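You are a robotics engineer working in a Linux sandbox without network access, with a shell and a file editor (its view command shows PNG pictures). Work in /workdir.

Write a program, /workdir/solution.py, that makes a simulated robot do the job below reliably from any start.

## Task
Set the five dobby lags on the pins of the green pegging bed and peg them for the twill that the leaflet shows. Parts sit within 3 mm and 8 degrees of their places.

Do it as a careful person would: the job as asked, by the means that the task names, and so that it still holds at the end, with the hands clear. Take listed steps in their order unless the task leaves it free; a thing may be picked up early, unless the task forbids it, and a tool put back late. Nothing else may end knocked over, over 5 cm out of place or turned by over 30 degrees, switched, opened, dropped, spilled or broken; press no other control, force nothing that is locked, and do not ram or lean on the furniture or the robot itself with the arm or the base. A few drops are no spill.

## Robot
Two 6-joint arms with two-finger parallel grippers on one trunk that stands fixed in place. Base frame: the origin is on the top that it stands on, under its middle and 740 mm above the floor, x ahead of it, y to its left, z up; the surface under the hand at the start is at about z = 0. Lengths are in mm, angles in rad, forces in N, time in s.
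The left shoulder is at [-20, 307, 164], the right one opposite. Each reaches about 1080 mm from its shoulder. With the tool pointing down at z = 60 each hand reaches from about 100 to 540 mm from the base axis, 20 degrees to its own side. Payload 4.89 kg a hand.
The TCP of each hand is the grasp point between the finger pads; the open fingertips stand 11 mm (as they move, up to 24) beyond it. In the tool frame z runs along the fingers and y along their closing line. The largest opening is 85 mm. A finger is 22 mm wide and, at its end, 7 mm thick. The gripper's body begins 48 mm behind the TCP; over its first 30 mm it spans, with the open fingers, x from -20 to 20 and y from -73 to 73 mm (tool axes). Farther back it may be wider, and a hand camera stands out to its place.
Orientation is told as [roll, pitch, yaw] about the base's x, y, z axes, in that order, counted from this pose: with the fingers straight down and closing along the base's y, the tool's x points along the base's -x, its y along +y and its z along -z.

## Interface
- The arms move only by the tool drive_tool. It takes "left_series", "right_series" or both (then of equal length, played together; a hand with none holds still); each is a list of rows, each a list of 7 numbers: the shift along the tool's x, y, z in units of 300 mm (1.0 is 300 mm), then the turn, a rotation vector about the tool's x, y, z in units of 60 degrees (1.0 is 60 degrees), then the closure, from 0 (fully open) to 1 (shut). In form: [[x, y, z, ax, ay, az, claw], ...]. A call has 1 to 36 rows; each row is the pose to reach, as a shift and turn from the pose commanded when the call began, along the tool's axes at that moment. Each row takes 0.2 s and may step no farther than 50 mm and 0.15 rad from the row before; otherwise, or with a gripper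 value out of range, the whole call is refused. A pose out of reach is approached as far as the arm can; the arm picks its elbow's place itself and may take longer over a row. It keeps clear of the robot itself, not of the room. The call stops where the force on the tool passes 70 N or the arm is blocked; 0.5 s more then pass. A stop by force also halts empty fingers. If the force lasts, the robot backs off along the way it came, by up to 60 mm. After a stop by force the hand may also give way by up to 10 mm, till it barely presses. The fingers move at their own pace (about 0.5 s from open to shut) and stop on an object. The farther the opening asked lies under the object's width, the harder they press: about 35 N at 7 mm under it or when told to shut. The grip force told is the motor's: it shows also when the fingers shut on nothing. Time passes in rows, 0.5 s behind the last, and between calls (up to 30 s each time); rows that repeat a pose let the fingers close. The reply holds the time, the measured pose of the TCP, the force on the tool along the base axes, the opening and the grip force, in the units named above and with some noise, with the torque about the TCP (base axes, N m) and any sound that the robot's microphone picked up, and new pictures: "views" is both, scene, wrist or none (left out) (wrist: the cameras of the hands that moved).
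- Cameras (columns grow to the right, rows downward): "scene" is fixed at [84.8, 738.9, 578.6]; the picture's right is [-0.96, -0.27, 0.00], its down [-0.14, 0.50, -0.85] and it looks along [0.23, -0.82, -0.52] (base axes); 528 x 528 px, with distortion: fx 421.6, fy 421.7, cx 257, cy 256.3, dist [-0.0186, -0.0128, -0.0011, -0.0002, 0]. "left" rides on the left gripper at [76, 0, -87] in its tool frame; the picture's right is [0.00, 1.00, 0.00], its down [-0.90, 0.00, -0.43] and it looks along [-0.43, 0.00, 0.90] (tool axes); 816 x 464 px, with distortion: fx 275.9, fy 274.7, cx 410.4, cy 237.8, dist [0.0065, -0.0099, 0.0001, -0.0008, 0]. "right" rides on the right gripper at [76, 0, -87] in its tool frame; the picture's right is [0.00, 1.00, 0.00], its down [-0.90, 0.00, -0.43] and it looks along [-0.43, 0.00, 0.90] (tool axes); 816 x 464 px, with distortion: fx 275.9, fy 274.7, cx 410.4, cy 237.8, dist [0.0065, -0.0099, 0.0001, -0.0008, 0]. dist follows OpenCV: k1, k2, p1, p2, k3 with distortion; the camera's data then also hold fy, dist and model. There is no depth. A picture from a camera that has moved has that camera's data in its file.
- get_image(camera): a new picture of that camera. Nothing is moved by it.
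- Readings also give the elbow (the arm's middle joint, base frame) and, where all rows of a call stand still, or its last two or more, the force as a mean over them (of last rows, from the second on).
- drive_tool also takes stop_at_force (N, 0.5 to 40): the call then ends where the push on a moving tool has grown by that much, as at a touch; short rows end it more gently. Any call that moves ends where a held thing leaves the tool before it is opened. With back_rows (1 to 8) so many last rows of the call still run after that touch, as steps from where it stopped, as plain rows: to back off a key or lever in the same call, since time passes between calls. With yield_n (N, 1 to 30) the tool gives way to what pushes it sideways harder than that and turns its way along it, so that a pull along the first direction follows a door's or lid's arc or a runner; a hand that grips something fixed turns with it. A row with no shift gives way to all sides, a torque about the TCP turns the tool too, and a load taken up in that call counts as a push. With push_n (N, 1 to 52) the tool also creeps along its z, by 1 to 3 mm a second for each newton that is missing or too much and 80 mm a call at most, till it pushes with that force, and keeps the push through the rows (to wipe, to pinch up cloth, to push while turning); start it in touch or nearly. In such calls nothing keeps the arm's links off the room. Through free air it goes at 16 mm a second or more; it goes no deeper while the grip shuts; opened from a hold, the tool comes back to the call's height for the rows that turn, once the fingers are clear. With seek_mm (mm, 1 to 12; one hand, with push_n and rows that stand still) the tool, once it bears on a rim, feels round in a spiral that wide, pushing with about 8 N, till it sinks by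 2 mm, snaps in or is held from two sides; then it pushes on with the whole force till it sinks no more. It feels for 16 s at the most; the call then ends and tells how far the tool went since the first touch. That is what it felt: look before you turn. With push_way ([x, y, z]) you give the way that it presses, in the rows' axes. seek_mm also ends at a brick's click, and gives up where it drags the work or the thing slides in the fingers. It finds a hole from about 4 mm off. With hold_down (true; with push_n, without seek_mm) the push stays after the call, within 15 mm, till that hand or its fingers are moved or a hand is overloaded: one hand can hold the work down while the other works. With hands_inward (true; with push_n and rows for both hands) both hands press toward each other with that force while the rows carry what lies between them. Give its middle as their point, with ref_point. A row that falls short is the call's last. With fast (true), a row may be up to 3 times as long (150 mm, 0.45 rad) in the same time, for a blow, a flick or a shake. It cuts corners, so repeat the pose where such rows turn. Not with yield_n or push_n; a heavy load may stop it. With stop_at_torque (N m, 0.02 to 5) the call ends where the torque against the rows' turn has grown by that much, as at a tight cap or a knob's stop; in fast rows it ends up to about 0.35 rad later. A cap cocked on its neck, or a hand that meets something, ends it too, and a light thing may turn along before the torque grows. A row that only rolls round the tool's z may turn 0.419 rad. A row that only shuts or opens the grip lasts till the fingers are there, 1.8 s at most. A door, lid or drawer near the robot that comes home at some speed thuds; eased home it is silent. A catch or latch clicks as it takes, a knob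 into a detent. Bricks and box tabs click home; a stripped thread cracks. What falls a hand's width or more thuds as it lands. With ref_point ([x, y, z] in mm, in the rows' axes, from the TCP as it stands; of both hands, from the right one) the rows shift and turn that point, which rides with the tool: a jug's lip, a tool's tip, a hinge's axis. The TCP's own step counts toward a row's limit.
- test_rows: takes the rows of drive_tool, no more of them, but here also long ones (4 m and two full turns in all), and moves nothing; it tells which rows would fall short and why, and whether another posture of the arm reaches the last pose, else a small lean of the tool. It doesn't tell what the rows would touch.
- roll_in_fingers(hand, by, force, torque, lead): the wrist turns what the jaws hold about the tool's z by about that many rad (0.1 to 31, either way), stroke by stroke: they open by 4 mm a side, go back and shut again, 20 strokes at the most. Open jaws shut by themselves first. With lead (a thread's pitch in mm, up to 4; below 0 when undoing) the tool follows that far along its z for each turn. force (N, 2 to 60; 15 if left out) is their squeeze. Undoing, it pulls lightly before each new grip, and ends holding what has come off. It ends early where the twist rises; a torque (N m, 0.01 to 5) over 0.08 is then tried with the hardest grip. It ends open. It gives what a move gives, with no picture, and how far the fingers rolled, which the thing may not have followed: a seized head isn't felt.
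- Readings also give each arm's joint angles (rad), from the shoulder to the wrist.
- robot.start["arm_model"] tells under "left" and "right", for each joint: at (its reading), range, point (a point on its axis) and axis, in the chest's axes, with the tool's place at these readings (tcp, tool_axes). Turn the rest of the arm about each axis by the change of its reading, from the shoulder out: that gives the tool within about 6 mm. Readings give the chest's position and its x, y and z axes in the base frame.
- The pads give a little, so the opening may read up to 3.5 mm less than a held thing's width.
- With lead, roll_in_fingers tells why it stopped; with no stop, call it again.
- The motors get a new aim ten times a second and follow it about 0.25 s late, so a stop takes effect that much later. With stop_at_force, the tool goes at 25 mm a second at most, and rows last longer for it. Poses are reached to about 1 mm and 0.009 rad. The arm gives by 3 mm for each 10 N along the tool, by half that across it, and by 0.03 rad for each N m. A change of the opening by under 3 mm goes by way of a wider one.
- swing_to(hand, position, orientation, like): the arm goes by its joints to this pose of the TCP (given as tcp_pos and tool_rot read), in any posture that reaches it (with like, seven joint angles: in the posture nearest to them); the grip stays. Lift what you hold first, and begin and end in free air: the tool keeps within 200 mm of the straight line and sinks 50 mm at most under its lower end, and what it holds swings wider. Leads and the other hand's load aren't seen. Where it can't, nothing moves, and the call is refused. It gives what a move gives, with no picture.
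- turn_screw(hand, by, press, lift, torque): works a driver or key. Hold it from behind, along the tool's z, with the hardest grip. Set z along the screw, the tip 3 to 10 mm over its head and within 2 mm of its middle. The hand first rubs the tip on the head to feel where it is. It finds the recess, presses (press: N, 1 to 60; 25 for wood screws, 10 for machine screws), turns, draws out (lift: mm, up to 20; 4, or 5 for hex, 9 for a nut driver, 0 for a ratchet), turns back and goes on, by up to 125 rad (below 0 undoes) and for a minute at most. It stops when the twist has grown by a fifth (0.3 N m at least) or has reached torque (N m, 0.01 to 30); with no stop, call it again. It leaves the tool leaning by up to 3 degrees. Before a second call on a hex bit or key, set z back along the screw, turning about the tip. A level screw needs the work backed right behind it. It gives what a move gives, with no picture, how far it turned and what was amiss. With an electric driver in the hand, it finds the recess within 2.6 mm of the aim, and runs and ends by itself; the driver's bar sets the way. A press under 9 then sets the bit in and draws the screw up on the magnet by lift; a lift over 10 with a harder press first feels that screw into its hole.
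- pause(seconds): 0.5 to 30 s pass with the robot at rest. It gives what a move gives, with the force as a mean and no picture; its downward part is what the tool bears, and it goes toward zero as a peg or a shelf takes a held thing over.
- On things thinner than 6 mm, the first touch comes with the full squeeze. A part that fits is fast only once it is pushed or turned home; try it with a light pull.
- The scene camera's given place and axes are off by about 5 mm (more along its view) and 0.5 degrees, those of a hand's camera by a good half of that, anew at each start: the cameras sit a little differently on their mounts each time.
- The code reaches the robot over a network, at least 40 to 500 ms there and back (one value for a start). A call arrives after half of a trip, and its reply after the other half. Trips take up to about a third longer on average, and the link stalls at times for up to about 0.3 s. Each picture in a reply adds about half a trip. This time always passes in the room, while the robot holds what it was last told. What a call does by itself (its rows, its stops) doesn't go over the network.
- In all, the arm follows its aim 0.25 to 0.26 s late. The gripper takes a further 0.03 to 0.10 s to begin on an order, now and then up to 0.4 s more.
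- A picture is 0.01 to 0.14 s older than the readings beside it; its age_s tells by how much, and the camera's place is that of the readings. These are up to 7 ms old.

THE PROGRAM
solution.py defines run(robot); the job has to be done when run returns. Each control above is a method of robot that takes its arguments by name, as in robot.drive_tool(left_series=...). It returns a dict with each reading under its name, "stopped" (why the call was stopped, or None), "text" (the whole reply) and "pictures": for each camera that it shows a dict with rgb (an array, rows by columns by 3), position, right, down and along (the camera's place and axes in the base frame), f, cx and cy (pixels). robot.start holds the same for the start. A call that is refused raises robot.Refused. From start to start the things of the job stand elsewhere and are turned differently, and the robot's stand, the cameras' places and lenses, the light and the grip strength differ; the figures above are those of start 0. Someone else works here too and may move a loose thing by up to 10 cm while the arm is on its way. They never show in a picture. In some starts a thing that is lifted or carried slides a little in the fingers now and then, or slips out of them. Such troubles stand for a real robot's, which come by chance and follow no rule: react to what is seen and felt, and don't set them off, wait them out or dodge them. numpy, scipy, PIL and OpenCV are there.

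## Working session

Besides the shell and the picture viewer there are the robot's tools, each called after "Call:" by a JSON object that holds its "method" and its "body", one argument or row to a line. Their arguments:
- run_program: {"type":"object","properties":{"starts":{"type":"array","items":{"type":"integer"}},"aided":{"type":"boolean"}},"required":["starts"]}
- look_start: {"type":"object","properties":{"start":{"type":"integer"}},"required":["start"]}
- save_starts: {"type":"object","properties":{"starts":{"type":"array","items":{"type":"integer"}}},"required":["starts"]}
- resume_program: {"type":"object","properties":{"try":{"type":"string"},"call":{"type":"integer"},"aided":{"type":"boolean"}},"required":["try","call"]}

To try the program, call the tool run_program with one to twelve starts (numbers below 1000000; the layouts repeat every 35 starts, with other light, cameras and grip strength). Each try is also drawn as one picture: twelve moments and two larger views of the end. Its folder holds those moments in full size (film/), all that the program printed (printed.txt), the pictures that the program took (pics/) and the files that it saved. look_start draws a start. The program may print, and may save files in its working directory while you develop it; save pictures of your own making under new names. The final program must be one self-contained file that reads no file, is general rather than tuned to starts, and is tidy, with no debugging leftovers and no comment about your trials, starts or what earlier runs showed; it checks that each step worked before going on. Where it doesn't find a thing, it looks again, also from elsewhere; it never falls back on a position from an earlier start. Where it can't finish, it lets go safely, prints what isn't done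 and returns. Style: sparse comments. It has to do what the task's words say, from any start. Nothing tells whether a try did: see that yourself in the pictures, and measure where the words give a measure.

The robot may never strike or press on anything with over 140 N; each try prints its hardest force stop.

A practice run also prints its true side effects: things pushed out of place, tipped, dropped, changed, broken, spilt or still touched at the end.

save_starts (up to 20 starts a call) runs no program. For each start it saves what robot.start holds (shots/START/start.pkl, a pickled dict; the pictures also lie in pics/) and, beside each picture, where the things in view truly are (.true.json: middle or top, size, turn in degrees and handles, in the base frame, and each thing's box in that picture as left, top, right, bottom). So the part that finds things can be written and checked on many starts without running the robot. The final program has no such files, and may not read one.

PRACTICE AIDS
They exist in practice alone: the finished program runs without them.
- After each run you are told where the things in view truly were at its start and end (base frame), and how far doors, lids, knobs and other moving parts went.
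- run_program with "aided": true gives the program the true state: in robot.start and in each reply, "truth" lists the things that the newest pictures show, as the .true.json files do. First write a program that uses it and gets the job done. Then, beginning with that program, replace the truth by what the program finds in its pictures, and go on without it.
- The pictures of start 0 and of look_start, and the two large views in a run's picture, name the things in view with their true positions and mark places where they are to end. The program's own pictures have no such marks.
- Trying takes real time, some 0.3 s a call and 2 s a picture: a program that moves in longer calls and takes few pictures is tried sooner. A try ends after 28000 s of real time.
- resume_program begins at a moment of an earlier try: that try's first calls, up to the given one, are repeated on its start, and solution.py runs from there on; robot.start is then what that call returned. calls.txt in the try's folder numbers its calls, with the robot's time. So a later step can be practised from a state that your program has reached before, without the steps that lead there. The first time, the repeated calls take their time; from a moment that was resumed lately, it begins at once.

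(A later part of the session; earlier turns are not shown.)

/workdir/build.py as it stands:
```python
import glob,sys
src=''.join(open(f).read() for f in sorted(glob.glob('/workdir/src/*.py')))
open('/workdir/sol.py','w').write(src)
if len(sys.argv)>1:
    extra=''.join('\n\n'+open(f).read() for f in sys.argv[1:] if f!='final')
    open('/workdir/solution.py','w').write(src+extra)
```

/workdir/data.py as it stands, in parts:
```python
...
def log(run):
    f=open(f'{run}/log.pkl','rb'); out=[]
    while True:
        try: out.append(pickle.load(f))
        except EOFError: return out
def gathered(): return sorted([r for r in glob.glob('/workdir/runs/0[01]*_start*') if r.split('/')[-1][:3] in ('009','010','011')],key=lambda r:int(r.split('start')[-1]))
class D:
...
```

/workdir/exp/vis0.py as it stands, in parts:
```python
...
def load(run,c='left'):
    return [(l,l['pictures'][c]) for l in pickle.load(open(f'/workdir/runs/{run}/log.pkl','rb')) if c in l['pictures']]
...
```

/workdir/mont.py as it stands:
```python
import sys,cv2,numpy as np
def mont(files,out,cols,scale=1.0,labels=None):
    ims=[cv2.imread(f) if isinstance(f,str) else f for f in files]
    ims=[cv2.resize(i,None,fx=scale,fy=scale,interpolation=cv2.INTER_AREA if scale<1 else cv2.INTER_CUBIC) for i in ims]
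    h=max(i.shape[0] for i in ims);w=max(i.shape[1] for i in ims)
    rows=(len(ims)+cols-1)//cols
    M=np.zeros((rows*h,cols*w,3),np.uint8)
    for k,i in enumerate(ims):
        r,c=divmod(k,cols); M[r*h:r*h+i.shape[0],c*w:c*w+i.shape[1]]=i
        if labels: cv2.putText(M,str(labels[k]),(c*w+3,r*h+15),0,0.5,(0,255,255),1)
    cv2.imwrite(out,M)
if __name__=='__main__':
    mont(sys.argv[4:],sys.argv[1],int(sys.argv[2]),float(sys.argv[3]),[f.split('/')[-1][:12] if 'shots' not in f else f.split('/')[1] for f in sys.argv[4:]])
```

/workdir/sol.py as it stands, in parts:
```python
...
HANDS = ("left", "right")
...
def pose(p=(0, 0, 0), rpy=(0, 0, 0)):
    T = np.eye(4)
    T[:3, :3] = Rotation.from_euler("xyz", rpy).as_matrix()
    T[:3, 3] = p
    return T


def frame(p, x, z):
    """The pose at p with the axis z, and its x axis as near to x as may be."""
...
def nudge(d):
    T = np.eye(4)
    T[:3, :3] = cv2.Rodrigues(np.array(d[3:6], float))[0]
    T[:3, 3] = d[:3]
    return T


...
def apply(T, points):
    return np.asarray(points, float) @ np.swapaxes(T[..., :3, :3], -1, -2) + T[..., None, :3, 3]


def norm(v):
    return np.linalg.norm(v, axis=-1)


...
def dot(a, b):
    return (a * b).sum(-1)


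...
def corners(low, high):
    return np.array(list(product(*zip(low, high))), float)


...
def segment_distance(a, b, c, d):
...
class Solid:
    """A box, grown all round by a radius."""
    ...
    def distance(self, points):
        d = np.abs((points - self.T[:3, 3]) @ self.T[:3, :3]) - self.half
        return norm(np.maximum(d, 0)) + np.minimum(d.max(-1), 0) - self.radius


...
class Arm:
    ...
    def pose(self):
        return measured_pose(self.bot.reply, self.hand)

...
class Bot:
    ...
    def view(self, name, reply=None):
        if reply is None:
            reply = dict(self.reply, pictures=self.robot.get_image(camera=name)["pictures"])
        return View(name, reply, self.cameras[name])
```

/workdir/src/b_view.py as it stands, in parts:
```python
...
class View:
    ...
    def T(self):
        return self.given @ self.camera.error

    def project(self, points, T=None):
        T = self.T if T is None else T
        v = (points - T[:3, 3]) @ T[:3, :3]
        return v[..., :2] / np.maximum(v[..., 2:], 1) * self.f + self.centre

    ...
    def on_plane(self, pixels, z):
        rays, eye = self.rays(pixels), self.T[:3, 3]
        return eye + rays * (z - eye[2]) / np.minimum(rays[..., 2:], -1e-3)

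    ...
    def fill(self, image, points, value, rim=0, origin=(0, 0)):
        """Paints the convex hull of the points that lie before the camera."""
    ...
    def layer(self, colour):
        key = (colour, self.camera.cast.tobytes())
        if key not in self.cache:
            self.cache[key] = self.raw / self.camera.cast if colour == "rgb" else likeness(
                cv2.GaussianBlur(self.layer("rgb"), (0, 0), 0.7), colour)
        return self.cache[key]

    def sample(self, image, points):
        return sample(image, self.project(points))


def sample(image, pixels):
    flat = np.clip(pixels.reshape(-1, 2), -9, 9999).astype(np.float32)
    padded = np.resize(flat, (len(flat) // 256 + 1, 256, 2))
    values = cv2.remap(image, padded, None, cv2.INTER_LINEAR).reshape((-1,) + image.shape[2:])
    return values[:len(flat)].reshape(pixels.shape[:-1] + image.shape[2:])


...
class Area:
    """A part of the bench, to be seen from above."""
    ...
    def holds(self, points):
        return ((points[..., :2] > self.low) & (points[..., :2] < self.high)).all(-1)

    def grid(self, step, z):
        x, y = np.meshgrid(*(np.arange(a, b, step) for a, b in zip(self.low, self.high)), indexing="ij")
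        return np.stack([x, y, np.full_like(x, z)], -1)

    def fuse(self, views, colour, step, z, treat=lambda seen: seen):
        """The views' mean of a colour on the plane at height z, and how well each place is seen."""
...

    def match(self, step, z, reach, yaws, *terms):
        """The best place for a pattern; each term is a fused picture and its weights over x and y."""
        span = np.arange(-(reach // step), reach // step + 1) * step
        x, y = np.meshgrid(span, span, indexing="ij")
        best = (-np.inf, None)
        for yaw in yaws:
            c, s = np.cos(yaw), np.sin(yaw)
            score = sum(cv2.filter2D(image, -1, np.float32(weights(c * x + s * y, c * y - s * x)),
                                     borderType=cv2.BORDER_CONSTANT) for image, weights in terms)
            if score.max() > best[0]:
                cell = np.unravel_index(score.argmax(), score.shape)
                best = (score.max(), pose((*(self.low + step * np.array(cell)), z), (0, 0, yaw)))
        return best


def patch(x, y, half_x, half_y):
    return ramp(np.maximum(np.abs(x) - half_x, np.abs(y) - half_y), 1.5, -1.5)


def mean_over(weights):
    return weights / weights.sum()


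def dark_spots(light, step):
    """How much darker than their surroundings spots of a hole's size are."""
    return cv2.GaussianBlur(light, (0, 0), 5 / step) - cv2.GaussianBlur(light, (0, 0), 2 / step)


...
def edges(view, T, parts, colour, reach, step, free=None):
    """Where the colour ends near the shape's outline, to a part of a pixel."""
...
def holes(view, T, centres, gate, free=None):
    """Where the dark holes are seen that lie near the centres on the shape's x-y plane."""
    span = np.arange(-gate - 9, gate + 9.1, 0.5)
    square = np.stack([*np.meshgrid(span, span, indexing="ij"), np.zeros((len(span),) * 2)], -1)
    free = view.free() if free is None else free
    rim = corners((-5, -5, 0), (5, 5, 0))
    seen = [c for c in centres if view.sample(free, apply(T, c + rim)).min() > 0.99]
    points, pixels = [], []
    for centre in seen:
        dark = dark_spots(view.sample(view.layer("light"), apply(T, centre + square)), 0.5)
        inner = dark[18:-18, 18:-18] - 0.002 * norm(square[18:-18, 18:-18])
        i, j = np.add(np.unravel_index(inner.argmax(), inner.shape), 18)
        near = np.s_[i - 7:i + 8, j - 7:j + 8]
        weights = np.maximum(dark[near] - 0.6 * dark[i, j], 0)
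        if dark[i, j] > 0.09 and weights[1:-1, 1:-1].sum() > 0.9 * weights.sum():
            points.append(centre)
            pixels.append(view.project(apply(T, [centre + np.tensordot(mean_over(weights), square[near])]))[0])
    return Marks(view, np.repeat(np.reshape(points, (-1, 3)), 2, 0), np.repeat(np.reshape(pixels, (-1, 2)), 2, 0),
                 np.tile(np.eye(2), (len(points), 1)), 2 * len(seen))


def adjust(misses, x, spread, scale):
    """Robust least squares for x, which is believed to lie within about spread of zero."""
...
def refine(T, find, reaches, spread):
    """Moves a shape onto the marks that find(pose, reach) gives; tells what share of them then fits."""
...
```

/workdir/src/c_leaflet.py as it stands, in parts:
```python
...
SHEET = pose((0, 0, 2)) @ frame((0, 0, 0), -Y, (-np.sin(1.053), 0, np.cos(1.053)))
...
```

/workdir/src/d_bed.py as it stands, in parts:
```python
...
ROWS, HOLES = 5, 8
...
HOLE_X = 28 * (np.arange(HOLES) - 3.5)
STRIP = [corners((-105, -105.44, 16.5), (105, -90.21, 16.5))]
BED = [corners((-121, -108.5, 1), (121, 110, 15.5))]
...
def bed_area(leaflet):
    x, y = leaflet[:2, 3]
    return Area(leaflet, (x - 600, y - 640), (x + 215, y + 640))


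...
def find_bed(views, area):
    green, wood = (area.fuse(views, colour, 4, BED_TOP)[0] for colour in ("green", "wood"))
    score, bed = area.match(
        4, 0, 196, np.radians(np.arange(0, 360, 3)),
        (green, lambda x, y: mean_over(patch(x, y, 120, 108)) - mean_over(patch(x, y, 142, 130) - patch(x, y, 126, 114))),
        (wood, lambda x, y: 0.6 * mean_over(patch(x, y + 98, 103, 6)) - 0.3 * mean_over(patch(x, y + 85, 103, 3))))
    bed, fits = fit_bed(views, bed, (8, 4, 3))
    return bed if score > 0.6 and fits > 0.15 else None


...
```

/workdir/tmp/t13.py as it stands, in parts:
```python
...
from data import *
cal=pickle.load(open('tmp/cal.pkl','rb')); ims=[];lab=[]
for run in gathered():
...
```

View /workdir/tmp/m.png

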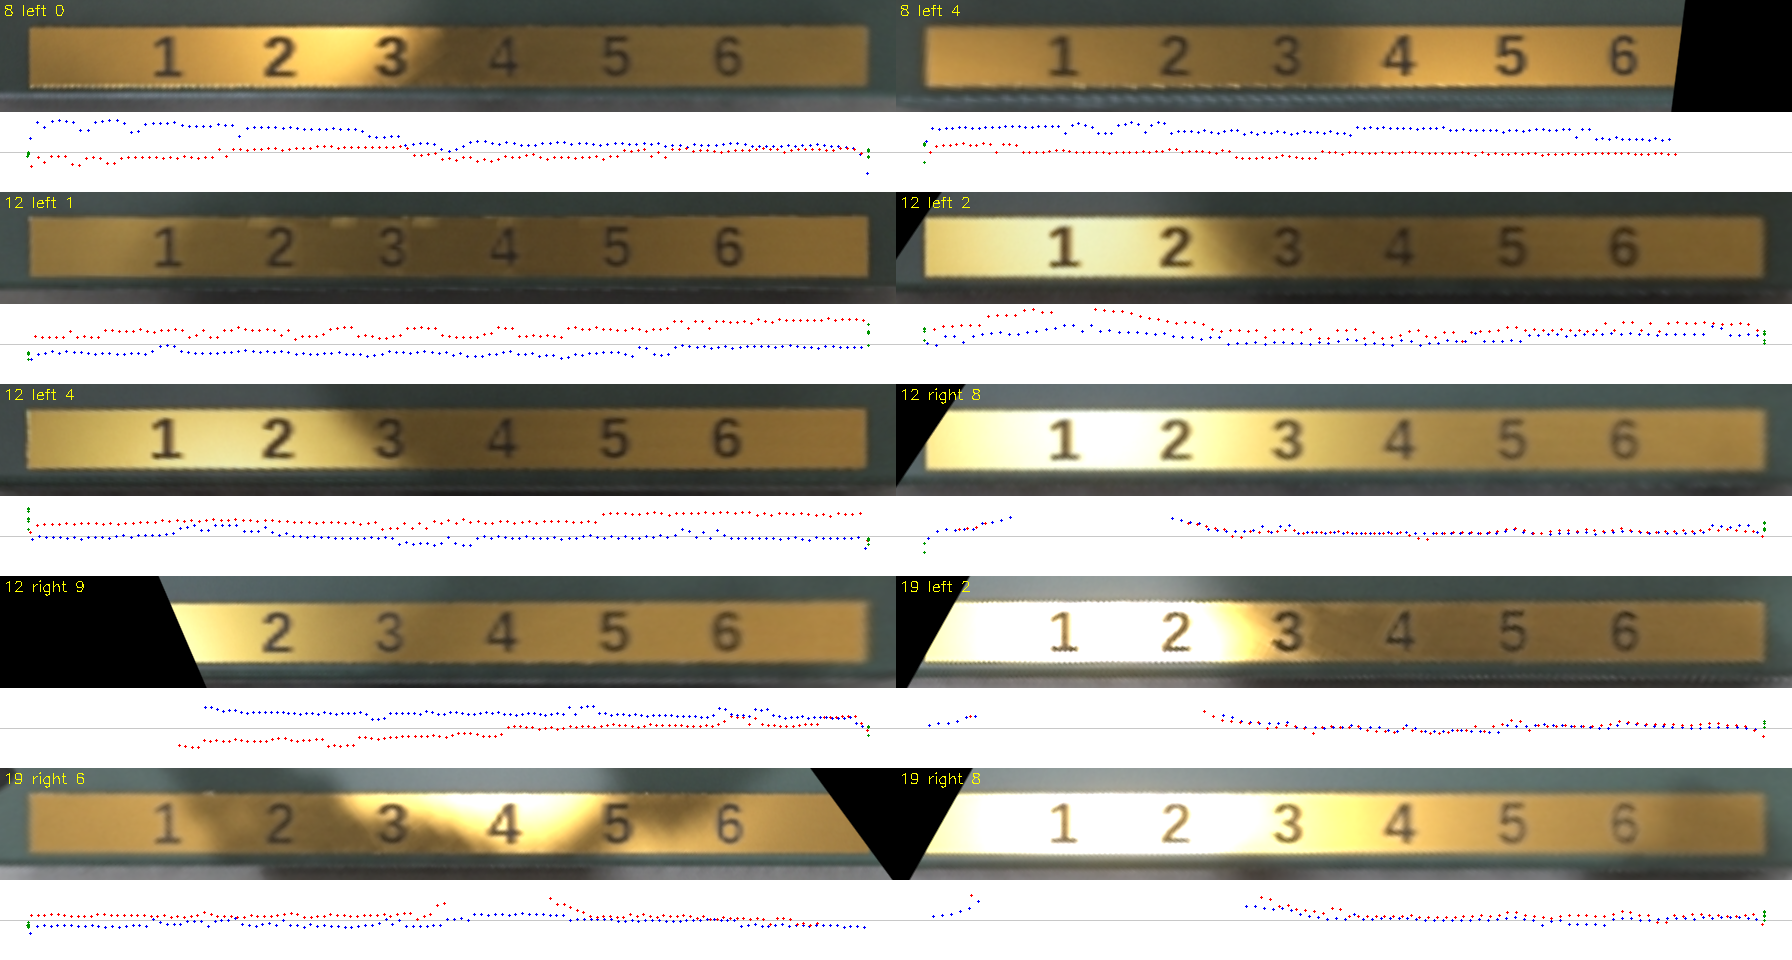

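```bash
cd /workdir; cat > tmp/t14.py <<'E'
import sys,time; sys.path.insert(0,'.')
from data import *
cal=pickle.load(open('tmp/cal.pkl','rb')); X_=[]
S=[corners((-105, -105.44, 16), (105, -90.21, 16.5))]
for run in gathered():
    d=D(run); L,B,C=cal[d.n]
    for h in HANDS: d.cams[h].error,d.cams[h].cast=C[h]
    M=[m for m in [edges(v,B,S,'brass',3,3) for v in d.calib+d.survey] if len(m.points)>9]
    def mis(x):
        r=[]
        for m in M:
            top=(m.points[:,2:]-16)/.5
            P=m.points+np.sign(m.points-(0,-98,0))*(x[18],x[19],0)+Z*(top*x[20]+(1-top)*x[21])
            r.append(dot(m.view.project(apply(B@nudge(x[:6]),P),m.view.T@nudge(x[6:12] if m.view.name=='left' else x[12:18]))-m.pixels,m.normals)*3)
        return np.concatenate(r)
    x=adjust(mis,np.zeros(22),[10,10,0,0,0,.05]+[4,4,8,.01,.01,.01]*2+[1,1,2,2],1.); X_.append(x[18:]); print(d.n,x[18:].round(2),round(np.median(abs(mis(x)))/3,2))
print(np.median(X_,0))
E
python3 tmp/t14.py
```

```text
0 [ 0.06  0.03 -0.05  0.25] 0.17
1 [ 0.42  0.06 -0.35 -0.83] 0.15
5 [ 0.23  0.1  -0.07 -0.12] 0.14
6 [ 0.11  0.07 -0.01  0.6 ] 0.17
8 [ 0.43  0.19 -0.51  0.01] 0.17
11 [ 0.29 -0.05  0.   -0.32] 0.16
12 [ 0.18  0.05 -0.19 -0.8 ] 0.23
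18 [ 0.36  0.12 -0.38 -0.24] 0.19
19 [ 0.09 -0.04 -0.03 -0.45] 0.15
25 [ 0.41  0.09 -0.95 -0.45] 0.15
28 [ 0.68  0.17 -1.   -0.73] 0.23
30 [ 0.03  0.04 -0.23 -0.07] 0.14
34 [-0.13  0.01  0.55  0.05] 0.2
[ 0.22921169  0.0628971  -0.19090958 -0.23843333]
```

```bash
cd /workdir; python3 - <<'E'
p='src/b_view.py'; s=open(p).read()
a=s.index('    def match(self'); b=s.index('def patch(')
s=s[:a]+'''    def matches(self, step, z, reach, yaws, *terms, keep_off=(0, 0)):
        """Scores and places of a pattern, the best first; a term is a fused picture and its weights."""
        span = np.arange(-(reach // step), reach // step + 1) * step
        x, y = np.meshgrid(span, span, indexing="ij")
        points = self.grid(step, z)
        best, turn = np.full(points.shape[:2], -9.0), np.zeros(points.shape[:2])
        for yaw in yaws:
            c, s = np.cos(yaw), np.sin(yaw)
            score = sum(cv2.filter2D(image, -1, np.float32(weights(c * x + s * y, c * y - s * x)),
                                     borderType=cv2.BORDER_CONSTANT) for image, weights in terms)
            best, turn = np.maximum(score, best), np.where(score > best, yaw, turn)
        while True:
            cell = np.unravel_index(best.argmax(), best.shape)
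            T = pose(points[cell], (0, 0, turn[cell]))
            yield best[cell], T
            best[within(T, points, keep_off)] = -9


def within(T, points, half):
    return (np.abs((points - T[:3, 3]) @ T[:3, :2]) <= half).all(-1)


def rim(x, y, half_x, half_y, width):
    return mean_over(patch(x, y, half_x + width, half_y + width) - patch(x, y, half_x, half_y))


'''+s[b:]
s=s.replace("    rim = corners((-5, -5, 0), (5, 5, 0))\n","    extent = corners((-5, -5, 0), (5, 5, 0))\n").replace("apply(T, c + rim)","apply(T, c + extent)")
open(p,'w').write(s)
p='src/d_bed.py'; s=open(p).read()
s=s.replace("corners((-105, -105.44, 16.5), (105, -90.21, 16.5))","corners((-105.2, -105.5, 15.9), (105.2, -90.15, 16.35))")
a=s.index('    score, bed = area.match('); b=s.index('    bed, fits = fit_bed')
s=s[:a]+'''    score, bed = next(area.matches(
        4, 0, 196, np.radians(np.arange(0, 360, 4)),
        (green, lambda x, y: mean_over(patch(x, y, 120, 108)) - rim(x, y, 126, 114, 16)),
        (wood, lambda x, y: 0.6 * mean_over(patch(x, y + 98, 103, 6)) - 0.3 * mean_over(patch(x, y + 85, 103, 3)))))
'''+s[b:]
open(p,'w').write(s)
E
cat > src/e_things.py <<'E'


# ---------------------------------------------------------------- lags
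# A lag's frame lies in the middle of its top face, with x along it.

LAG_LOW, LAG_HIGH = np.array([-108.0, -12, -16]), np.array([108.0, 12, 0])
LAG = [np.vstack([corners(LAG_LOW + 1.0 * (1 - axis), LAG_HIGH - 1.0 * (1 - axis)) for axis in np.eye(3)])]
LAG_HOLES = np.outer(HOLE_X, X) - 0.8 * Z


def lag_marks(views, T, reach, masks=None):
    masks = masks or [None] * len(views)
    return [marks for v, free in zip(views, masks) for marks in (
        edges(v, T, LAG, "wood", reach, 7, free), holes(v, T, LAG_HOLES, 3, free))]


def fit_lag(views, guess):
    """The pose of the lag near the guess and how well it fits."""
    def by_holes(T):
        return refine(T, lambda T, reach: [holes(v, T, LAG_HOLES, reach) for v in views], (10, 6, 3),
                      (8, 8, 8, 0, 0.08, 0.08))[0]

    def by_outline(T):
        return refine(T, lambda T, reach: lag_marks(views, T, reach), (5, 3, 2), (4, 4, 4, 0.2, 0.04, 0.04))

    first = by_holes(guess)
    best = by_outline(first)
    others = [first @ pose((x, 0, 0), (roll, 0, 0)) for x, roll in product((0, -28, 28), (0, -0.45, 0.45))][1:]
    others += [guess @ pose((0, 0, -8)) @ pose(rpy=(roll, 0, 0)) @ pose((0, 0, 8)) for roll in (0, 0.9, -0.9, 1.57)]
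    for T in others:
        if best[1] < 0.82:
            best = max(best, by_outline(T), key=lambda fit: fit[1])
    T, fits = best
    return (T if T[2, 2] >= 0 else T @ pose((0, 0, -16), (np.pi, 0, 0))), fits


def find_lags(views, area, bed, seated):
    """Lags in the area, but for those in seated."""
    wood, seen = area.fuse(views, "wood", 3, 17)
    points = area.grid(3, 17)
    for T, half in [(bed @ pose((0, -98, 0)), (110, 11))] + [(T, (112, 16)) for T in seated]:
        wood[within(T, points, half)] = 0

    def bar(x, y):
        return mean_over(patch(x, y, 106, 9)) - 0.4 * rim(x, y, 112, 16, 7)

    found = []
    for score, guess in area.matches(3, 20, 123, np.radians(np.arange(0, 180, 3)),
                                     (wood + np.float32(0.3) * (seen < 0.01), bar), keep_off=(190, 17)):
        if score < 0.42:
            return found
        T, fits = fit_lag([v for v in views if v.sample(v.free(area.leaflet), apply(guess, LAG_HOLES)).sum() > 2]
                          or views, guess)
        if fits > 0.4 and 10 < T[2, 3] < 70 and not any(same_lag(T, U) for U in found + seated):
            found.append(T)


def same_lag(A, B):
    return within(A, B[:3, 3], (60, 14)) and abs(A[:3, 0] @ B[:3, 0]) > 0.97 and abs(A[2, 3] - B[2, 3]) < 12


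# ---------------------------------------------------------------- pegs
# A peg's frame lies where head and shank meet, with z toward the head.

HEAD, SHANK, HEAD_RADIUS, SHANK_RADIUS = 18, 13, 6.25, 3.85
COLOURS = ("blue", "red")


def turned(*profile):
    angles = np.arange(24) * np.pi / 12
    return np.vstack([np.c_[r * np.cos(angles), r * np.sin(angles), np.full(24, z)] for r, z in profile])


PEG = [turned((HEAD_RADIUS, 0), (HEAD_RADIUS, 16), (4.8, HEAD)),
       turned((2.6, -SHANK), (SHANK_RADIUS, -10.5), (SHANK_RADIUS, 0))]


@dataclass(eq=False)
class Peg:
    colour: str
    T: np.ndarray
    tries: int = 0

    @property
    def head(self):
        return self.T[:3, 3] + HEAD / 2 * self.T[:3, 2]

    @property
    def upright(self):
        return self.T[2, 2] > 0.97


def peg_heads(views, area, colour):
    """Points that show the colour in all the views that see them."""
    soft = [cv2.GaussianBlur(v.layer(colour), (0, 0), 1.5) for v in views]
    heights = np.arange(4.0, 54, 2)[:, None]
    spots = []
    for view in views:
        mask = (view.layer(colour) > 0.5) & (view.free(area.leaflet) > 0)
        depth = cv2.GaussianBlur(cv2.distanceTransform(np.uint8(mask), cv2.DIST_L2, 5), (0, 0), 1)
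        for pixel in np.argwhere((depth > 1) & (depth == cv2.dilate(depth, np.ones((7, 7)))))[:, ::-1]:
            line = view.on_plane(pixel, heights)
            radius = depth[pixel[1], pixel[0]] * (line[8] - view.T[:3, 3]) @ view.T[:3, 2] / view.f[0]
            if 2 < radius < 13 and area.holds(line[8]):
                spots.append(line)
    if not spots:
        return []
    spots = np.array(spots)
    seen = np.array([v.sample(v.free(area.leaflet), spots) > 0.99 for v in views])
    shown = (seen * [v.sample(layer, spots) for v, layer in zip(views, soft)]).sum(0)
    support = shown / (seen.sum(0) + 0.5) - 1e-3 * np.abs(heights[:, 0] - 22)
    rows, k = np.arange(len(spots)), support.argmax(1)
    heads = []
    for _, point in sorted(zip(-support[rows, k], map(tuple, spots[rows, k]))):
        if -_ > 0.5 and all(norm(np.subtract(point, head)) > 9 for head in heads):
            heads.append(np.array(point))
    return heads


def overlap(views, T, colour):
    """How well a peg's shape covers the patch of its colour, from 0 to 1."""
    both = either = 1e-6
    for view in views:
        origin = np.round(view.project(T[:3, 3])) - 60
        shape = np.zeros((121, 121), np.uint8)
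        for part in PEG:
            view.fill(shape, apply(T, part), 1, origin=origin)
        free, like = (cv2.getRectSubPix(image, (121, 121), tuple(origin + 60))
                      for image in (view.free(), view.layer(colour)))
        scale = view.f[0] / norm(T[:3, 3] - view.T[:3, 3])
        near = cv2.distanceTransform(1 - shape, cv2.DIST_L2, 3) < 5 * scale
        both += (free * like * shape).sum()
        either += (free * np.maximum(like * near, shape)).sum()
    return both / either


def peg_marks(views, colour):
    return lambda T, reach: [edges(v, T, PEG, colour, reach, 2.5) for v in views]


def fit_peg(views, head, colour):
    """The pose of the peg whose head is near that point, and how well it fits."""
    views = [v for v in views if v.sample(v.free(), head) > 0.99]
    axes = np.array([[np.cos(a) * np.cos(e), np.sin(a) * np.cos(e), np.sin(e)] for e in (0, -0.45, 0.45, 0.9)
                     for a in np.arange(24) * np.pi / 12] + [-Z])
    shanks = head - axes[:, None] * np.array([[7], [11], [15], [19]])
    shown = sum(v.sample(v.layer(colour), shanks).mean(1) for v in views) - 9 * (shanks[:, -1, 2] < -1)
    tried = [Z]
    for axis in axes[np.argsort(-shown)]:
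        if len(tried) < 4 and (np.dot(tried, axis) < 0.75).all():
            tried.append(axis)
    fits = []
    for axis in tried:
        T = frame(head - 8 * axis, X if abs(axis[2]) > 0.99 else -Z, axis)
        spread = 0 if abs(axis[2]) > 0.99 else 0.3
        T = refine(T, peg_marks(views, colour), (6, 4, 2, 2), (5, 5, 5, spread, spread, 0))[0]
        fits.append((overlap(views, T, colour) + 0.02 * (spread == 0), T))
    score, T = max(fits, key=lambda fit: fit[0])
    if abs(T[2, 2]) < 0.14:
        T = frame(T[:3, 3], -Z, T[:3, 2] * (1, 1, 0))
        T = refine(T, peg_marks(views, colour), (2, 2), (3, 3, 3, 0.1, 0, 0))[0]
    return T, score


def find_pegs(views, area):
    found = []
    for colour in COLOURS:
        fits = []
        for head in peg_heads(views, area, colour):
            if not any(score > 0.7 and peg_solid(T).distance(head) < 1 for T, score in fits):
                fits.append(fit_peg(views, head, colour))
        for T, score in sorted(fits, key=lambda fit: -fit[1]):
            ends = apply(T, [(0, 0, 12), (0, 0, -9)])
            if score > 0.45 and ends[:, 2].min() > -2 and all(
                    segment_distance(*ends, *apply(p.T, [(0, 0, 12), (0, 0, -9)])) > 6.5 for p in found):
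                found.append(Peg(colour, T))
    return found


def peg_solid(T):
    return Solid(T, (0, 0, -SHANK + 5), (0, 0, HEAD - 4), HEAD_RADIUS)


# ---------------------------------------------------------------- the rack and the side wall
# The rack's frame lies in the middle of the top of its bars, with x along them.

RACK_HOLES = np.array(list(product((-53, 0, 53), (-87, -29, 29, 87), [0.0])))
RACK_BASE, RACK_TOP = 9, 24


def fit_rack(views, rack, reaches=(4, 3)):
    return refine(rack, lambda T, reach: [holes(v, T, RACK_HOLES, reach) for v in views], reaches,
                  (5, 5, 0, 0, 0, 0.04))


def find_rack(views, area):
    slate = area.fuse(views, "slate", 3, RACK_BASE)[0]
    spots = area.fuse(views, "light", 3, RACK_TOP, lambda light: np.clip(dark_spots(light, 3), -0.15, 0.15))[0]

    def pattern(x, y):
        return mean_over(sum(patch(x - a, y - b, 2, 2) for a, b, _ in RACK_HOLES))

    score, rack = next(area.matches(
        3, RACK_TOP, 174, np.radians(np.arange(0, 180, 2)), (8 * spots * slate, pattern),
        (slate, lambda x, y: mean_over(patch(x, y, 90, 120)) - rim(x, y, 99, 129, 10))))
    rack, fits = fit_rack(views, rack, (6, 4, 3))
    return rack if score > 0.8 and fits > 0.3 else None


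def rack_solids(rack):
    return [Solid(rack, (-95, -125, -RACK_TOP), (95, 125, RACK_BASE - RACK_TOP))] + [
        Solid(rack, (-78, y - 10.5, -RACK_TOP), (78, y + 10.5, 0)) for y in RACK_HOLES[:4, 1]]


def find_side_wall(views, leaflet):
    """The y of the dark crease between the bench and the wall to the right, if it shows."""
    x, y = leaflet[:2, 3]
    area = Area(leaflet, (x - 300, y - 860), (x + 150, y - 520))
    valley, seen = area.fuse(views, "light", 3, 0, lambda light: cv2.blur(light, (11, 1)) - cv2.blur(light, (3, 1)))
    depth = np.percentile(valley, 35, axis=0)
    return area.low[1] + 3 * depth.argmax(), depth.max(), np.sort(depth)[-8]
E
cat >> src/c_leaflet.py <<'E'


def read_plan(view, leaflet):
    """The colour for each row and hole that takes a peg, from the picture that shows the bed from above."""
    places = np.array(list(product(32 + 19.05 * np.arange(ROWS), 55.5 + 13.2 * np.arange(HOLES))))[:, ::-1]

    def seen(image, offsets):
        flat = (places[:, None] + offsets).reshape(-1, 2)
        points = apply(leaflet @ SHEET, np.c_[flat, np.zeros(len(flat))])
        return view.sample(image, points).reshape(len(places), len(offsets), -1).mean(1)

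    rgb = view.layer("rgb")
    dot_, beside = np.array([(0, 0), (1, 0), (-1, 0), (0, 1), (0, -1)]), np.array([(6.2, 0), (-6.2, 0), (0, 4.6), (0, -4.6)])
    shift = max(product(np.arange(-5, 5.1, 0.5), repeat=2), key=lambda shift: (
        seen(rgb, beside + shift) - seen(rgb, dot_ + shift))[:, :2].sum())
    if seen(view.free(), beside + shift).min() < 1:
        return None
    middle, wood = np.log(seen(rgb, dot_ + shift) + 8), np.log(seen(rgb, beside + shift) + 8)
    return middle @ (-1, 0, 1), middle @ (1, -2, 1), shift
E
python3 build.py; cat > tmp/t15.py <<'E'
import sys,time; sys.path.insert(0,'.')
from data import *
cal=pickle.load(open('tmp/cal.pkl','rb'))
def each(sel=None):
    for run in gathered():
        if sel and int(run.split('start')[-1]) not in sel: continue
        d=D(run); L,B,C=cal[d.n]
        for h in HANDS: d.cams[h].error,d.cams[h].cast=C[h]
        d.L,d.B,d.A=L,B,bed_area(L); yield d
def lagerr(T,t):
    c=apply(T,[(0,0,-8)])[0]; return np.r_[c-t['centre'],(np.degrees(np.arctan2(T[1,0],T[0,0]))-t['yaw']+90)%180-90,np.degrees(np.arccos(T[2,2]))-t['tilt']].round(1)
if __name__=='__main__':
  for d in each():
    t=time.time(); lags=find_lags(d.survey,d.A,d.B,[]); t1=time.time()-t
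    E=[min((lagerr(T,x) for T in lags),key=lambda e:norm(e[:2])) for x in d.lags]
    rack=find_rack(d.survey,d.A); t2=time.time()-t-t1
    b,r,sh=read_plan(d.leaf[0],d.L); sb=np.sort(b); sr=np.sort(r)
    print(d.n,'lags',len(lags),np.abs(E).max(0),'rack',None if rack is None else (rack[:2,3].round(1),round(np.degrees(np.arctan2(rack[1,0],rack[0,0])),1)),[(x['centre'][:2],x['yaw']) for x in d.rack],'wall',np.round(find_side_wall(d.survey,d.L),2),round(t1,1),round(t2,1))
    print('    plan',sb[[-11,-10]].round(2),sr[[-3,-2]].round(2),np.round(sh,1),'close',[(lagerr(T,x),round(f,2)) for x,V in d.close if 'lag' in x['name'] for T,f in [fit_lag(V,min(lags,key=lambda T:norm(T[:2,3]-x['centre'][:2])))]])
E
python3 tmp/t15.py 2>&1 | sed 's/array//g; s/np.float64//g'
```

```text
0 lags 5 [1.  1.5 0.9 0.3 6.1] rack (([ 364.4, -399. ]), (89.8)) [] wall [-7.818e+02  1.600e-01  0.000e+00] 12.7 7.4
    plan [-0.2   0.53] [0.16 0.63] [-2.5  0.5] close [(([-0.8, -0.3, -0.8,  0.5, -0. ]), (0.88)), (([-1.2, -0.9,  0.3, -0.2,  1.7]), (0.86))]
1 lags 7 [0.7 0.9 0.5 0.5 6.9] rack (([ 365.2, -397.5]), (90.0)) [([365.0, -400.0], -90.0)] wall [-7.8178e+02  1.2000e-01  0.0000e+00] 18.9 5.2
    plan [-0.17  0.56] [0.17 0.63] [-1.   1.5] close [(([-0. ,  0.3,  0.2, -0.4, -1. ]), (0.9)), (([ 0.9,  0.4, -0.6,  0.4,  0.5]), (0.78))]
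5 lags 5 [1.4 1.  0.7 0.8 4.2] rack (([ 363.4, -398.9]), (90.0)) [([365.0, -400.0], -90.0)] wall [-7.8302e+02  1.6000e-01  0.0000e+00] 12.7 5.8
    plan [-0.17  0.54] [0.17 0.61] [-2.  1.] close [(([-0.5, -0.2, -0.1,  0.5, -0.2]), (0.91)), (([-0.9,  0.2, -0.5,  0.3,  3.9]), (0.8))]
6 lags 5 [ 1.5  0.2  1.5  0.2 10.3] rack (([ 363.5, -299.8]), (89.9)) [] wall [-6.8338e+02  1.0000e-01  0.0000e+00] 16.7 6.6
    plan [-0.11  0.57] [0.13 0.57] [-2.   1.5] close [(([-0.3, -0.1, -0.8, -0.5, -0. ]), (0.79)), (([-0.8,  0. ,  0.6, -0. ,  7.7]), (0.78))]
8 lags 6 [2.1 0.4 1.2 0.2 8.9] rack (([ 372.2, -152.5]), (95.6)) [] wall [-5.3428e+02  1.7000e-01 -0.0000e+00] 8.0 7.2
    plan [-0.09  0.63] [0.18 0.66] [-1.  1.] close [(([-0.3,  0.6, -0.8,  0.3, -4.1]), (0.98)), (([-0. ,  0.2, -0.9, -0.1,  0.6]), (0.81))]
11 lags 5 [0.6 1.  2.7 0.3 5.9] rack (([ 363.8, -300. ]), (90.0)) [] wall [-6.827e+02  8.000e-02  0.000e+00] 10.8 6.7
    plan [-0.16  0.54] [0.14 0.67] [-0.5  1.5] close [(([ 0.2, -0.3, -0.6,  0.1, -2.2]), (0.97)), (([-14.2,  24.5,  -0.8,   0.4,   4.9]), (0.8))]
12 lags 6 [0.5 1.3 0.8 0.6 5.5] rack (([ 364.9, -299.4]), (90.1)) [] wall [-6.8336e+02  1.5000e-01  0.0000e+00] 10.7 5.3
    plan [-0.23  0.51] [0.16 0.64] [-1.  1.] close [(([-0.1,  0.6, -1.3, -0.1,  0.9]), (0.89)), (([ 0.3, -0.1,  0. ,  0.3,  1. ]), (0.88))]
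18 lags 8 [ 1.1  1.3  0.6  0.4 13.2] rack (([ 363.5, -399. ]), (89.9)) [([365.0, -400.0], -90.0)] wall [-7.8196e+02  1.3000e-01  0.0000e+00] 18.2 6.6
    plan [-0.17  0.56] [0.17 0.62] [-1.5  1.5] close [(([-0.7, -0.3, -0.2, -0.2,  0.5]), (0.79)), (([-0.9,  0.2,  4.6, -0.5, 39.1]), (0.84))]
19 lags 7 [ 1.5  0.6  0.3  0.6 12.2] rack (([ 365. , -381.4]), (92.1)) [([366.0, -383.0], -88.0)] wall [-7.8248e+02  1.3000e-01  0.0000e+00] 11.5 5.1
    plan [-0.2   0.51] [0.14 0.58] [-2.   1.5] close [(([-0.7, -0.3,  0.4,  0.4,  4.8]), (0.81)), (([-0.3,  0.3,  0.1,  0.2,  2.5]), (0.94))]
25 lags 5 [ 2.   0.5  0.9  0.8 19.5] rack (([ 244.3, -226. ]), (83.2)) [] wall [-5.8385e+02  1.3000e-01  0.0000e+00] 9.5 6.8
    plan [-0.17  0.53] [0.14 0.58] [-2.   1.5] close [(([ 0.2, -0. , -0.8,  0.3,  1.8]), (0.98)), (([ 0.2,  0.4, -1.2,  0.1,  4.4]), (0.94))]
28 lags 8 [1.6 1.9 0.8 0.4 7.2] rack (([ 363.4, -398.8]), (89.8)) [] wall [-7.7895e+02  1.3000e-01  0.0000e+00] 10.7 4.8
    plan [-0.09  0.63] [0.16 0.66] [-1.5  1. ] close [(([-0.3,  0.4,  2.6, -0.5, 23.4]), (0.81)), (([-0.7,  0. ,  1.1,  0.2,  1.4]), (0.79))]
30 lags 6 [1.3 0.9 0.6 0.5 5. ] rack (([ 265.2, -299.7]), (90.0)) [([265.0, -300.0], -90.0)] wall [-6.8013e+02  2.9000e-01 -0.0000e+00] 13.1 5.2
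    plan [-0.23  0.55] [0.16 0.73] [-1.5  1.5] close [(([-1. , -0.5,  0.6,  0.4,  4.1]), (0.89)), (([-1.1, -0.4,  0.5,  0.3,  3.3]), (0.87))]
34 lags 5 [1.7 0.7 1.3 0.4 9.9] rack (([ 340.6, -138.7]), (92.3)) [] wall [-5.3265e+02  1.8000e-01 -0.0000e+00] 13.2 6.9
    plan [-0.13  0.6 ] [0.14 0.63] [-1.  1.] close [(([-0.2,  1. , -1.3,  0.3, -6.6]), (0.88)), (([-0.3, -0.4,  0. , -0.4,  4. ]), (0.94))]
```

```bash
cd /workdir && ls -la . src exp tmp runs | head -150 && wc -l src/*.py exp/*.py *.py
```

```text
.:
total 136
drwxr-xr-x  9 agent agent  4096 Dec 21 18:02 .
drwxr-xr-x 22 root  root   4096 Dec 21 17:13 ..
-rw-r--r--  1 agent agent   282 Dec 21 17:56 build.py
-rw-r--r--  1 agent agent  1488 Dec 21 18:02 data.py
drwxr-xr-x  2 agent agent  4096 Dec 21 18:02 exp
-rw-r--r--  1 agent agent   797 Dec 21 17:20 mont.py
drwxr-xr-x  2 agent agent  4096 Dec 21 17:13 pics
drwxr-xr-x 21 agent agent  4096 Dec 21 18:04 runs
drwxr-xr-x 37 agent agent  4096 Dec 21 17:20 shots
-rw-r--r--  1 agent agent 50778 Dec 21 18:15 sol.py
-rw-r--r--  1 agent agent 32034 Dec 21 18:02 solution.py
drwxr-xr-x  2 agent agent  4096 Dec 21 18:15 src
drwxr-xr-x  3 agent agent  4096 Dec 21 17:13 start0
-rw-r--r--  1 agent agent  1054 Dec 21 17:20 summ.py
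drwxr-xr-x  2 agent agent  4096 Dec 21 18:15 tmp

exp:
total 52
drwxr-xr-x 2 agent agent 4096 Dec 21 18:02 .
drwxr-xr-x 9 agent agent 4096 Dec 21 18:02 ..
-rw-r--r-- 1 agent agent 1486 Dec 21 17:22 base.py
-rw-r--r-- 1 agent agent  949 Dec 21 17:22 e1.py
-rw-r--r-- 1 agent agent 1560 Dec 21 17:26 e2.py
-rw-r--r-- 1 agent agent 2321 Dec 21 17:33 e3.py
-rw-r--r-- 1 agent agent 1232 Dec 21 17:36 e4.py
-rw-r--r-- 1 agent agent 1688 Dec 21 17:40 e5.py
-rw-r--r-- 1 agent agent 2873 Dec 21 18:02 g1.py
-rw-r--r-- 1 agent agent 2415 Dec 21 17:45 kin0.py
-rw-r--r-- 1 agent agent  396 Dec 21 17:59 log.py
-rw-r--r-- 1 agent agent 4895 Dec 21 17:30 vis0.py

runs:
total 84
drwxr-xr-x 21 agent agent 4096 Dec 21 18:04 .
drwxr-xr-x  9 agent agent 4096 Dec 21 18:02 ..
drwxr-xr-x  3 agent agent 4096 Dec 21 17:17 002_start1
drwxr-xr-x  4 agent agent 4096 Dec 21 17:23 004_start0
drwxr-xr-x  4 agent agent 4096 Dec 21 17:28 005_start0
drwxr-xr-x  4 agent agent 4096 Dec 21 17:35 006_start0
drwxr-xr-x  4 agent agent 4096 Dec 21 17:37 007_start0
drwxr-xr-x  4 agent agent 4096 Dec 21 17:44 008_start0
drwxr-xr-x  4 agent agent 4096 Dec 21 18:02 009_start1
drwxr-xr-x  4 agent agent 4096 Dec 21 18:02 009_start25
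drwxr-xr-x  4 agent agent 4096 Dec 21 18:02 009_start8
drwxr-xr-x  4 agent agent 4096 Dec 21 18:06 010_start0
drwxr-xr-x  4 agent agent 4096 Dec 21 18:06 010_start11
drwxr-xr-x  4 agent agent 4096 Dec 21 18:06 010_start12
drwxr-xr-x  4 agent agent 4096 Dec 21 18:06 010_start18
drwxr-xr-x  4 agent agent 4096 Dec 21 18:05 010_start19
drwxr-xr-x  4 agent agent 4096 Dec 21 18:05 010_start28
drwxr-xr-x  4 agent agent 4096 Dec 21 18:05 010_start30
drwxr-xr-x  4 agent agent 4096 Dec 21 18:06 010_start34
drwxr-xr-x  4 agent agent 4096 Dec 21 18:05 010_start5
drwxr-xr-x  4 agent agent 4096 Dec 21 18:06 010_start6

src:
total 72
drwxr-xr-x 2 agent agent  4096 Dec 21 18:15 .
drwxr-xr-x 9 agent agent  4096 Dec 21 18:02 ..
-rw-r--r-- 1 agent agent  8445 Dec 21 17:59 a_geom.py
-rw-r--r-- 1 agent agent 14530 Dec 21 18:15 b_view.py
-rw-r--r-- 1 agent agent  4124 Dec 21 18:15 c_leaflet.py
-rw-r--r-- 1 agent agent  2261 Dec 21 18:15 d_bed.py
-rw-r--r-- 1 agent agent  9398 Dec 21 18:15 e_things.py
-rw-r--r-- 1 agent agent 12020 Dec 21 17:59 m_motion.py

tmp:
total 8640
drwxr-xr-x 2 agent agent    4096 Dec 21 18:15 .
drwxr-xr-x 9 agent agent    4096 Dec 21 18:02 ..
-rw-r--r-- 1 agent agent    1217 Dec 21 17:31 P.pkl
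-rw-r--r-- 1 agent agent  524133 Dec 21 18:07 S.pkl
-rw-r--r-- 1 agent agent   12471 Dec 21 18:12 cal.pkl
-rw-r--r-- 1 agent agent  875484 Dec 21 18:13 m.png
-rw-r--r-- 1 agent agent 2631739 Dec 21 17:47 m1.png
-rw-r--r-- 1 agent agent  553408 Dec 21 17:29 m2.png
-rw-r--r-- 1 agent agent 2402847 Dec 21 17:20 m3.png
-rw-r--r-- 1 agent agent 1759508 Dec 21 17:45 mast.pkl
-rw-r--r-- 1 agent agent    2306 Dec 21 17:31 t.py
-rw-r--r-- 1 agent agent    2682 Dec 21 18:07 t10.py
-rw-r--r-- 1 agent agent    1267 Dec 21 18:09 t11.py
-rw-r--r-- 1 agent agent    1243 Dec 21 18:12 t12.py
-rw-r--r-- 1 agent agent     947 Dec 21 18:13 t13.py
-rw-r--r-- 1 agent agent     914 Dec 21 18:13 t14.py
-rw-r--r-- 1 agent agent    1364 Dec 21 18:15 t15.py
-rw-r--r-- 1 agent agent    1079 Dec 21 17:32 t2.py
-rw-r--r-- 1 agent agent     965 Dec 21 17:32 t3.py
-rw-r--r-- 1 agent agent    1322 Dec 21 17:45 t4.py
-rw-r--r-- 1 agent agent    1907 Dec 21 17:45 t5.py
-rw-r--r-- 1 agent agent     743 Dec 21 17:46 t6.py
-rw-r--r-- 1 agent agent     770 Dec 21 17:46 t7.py
-rw-r--r-- 1 agent agent    1013 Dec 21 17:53 t8.py
-rw-r--r-- 1 agent agent     610 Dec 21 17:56 t9.py
   218 src/a_geom.py
   312 src/b_view.py
    80 src/c_leaflet.py
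    53 src/d_bed.py
   221 src/e_things.py
   268 src/m_motion.py
    26 exp/base.py
    18 exp/e1.py
    28 exp/e2.py
    46 exp/e3.py
    26 exp/e4.py
    26 exp/e5.py
    45 exp/g1.py
    35 exp/kin0.py
    11 exp/log.py
    76 exp/vis0.py
     6 build.py
    26 data.py
    13 mont.py
  1152 sol.py
   729 solution.py
    17 summ.py
  3432 total
```

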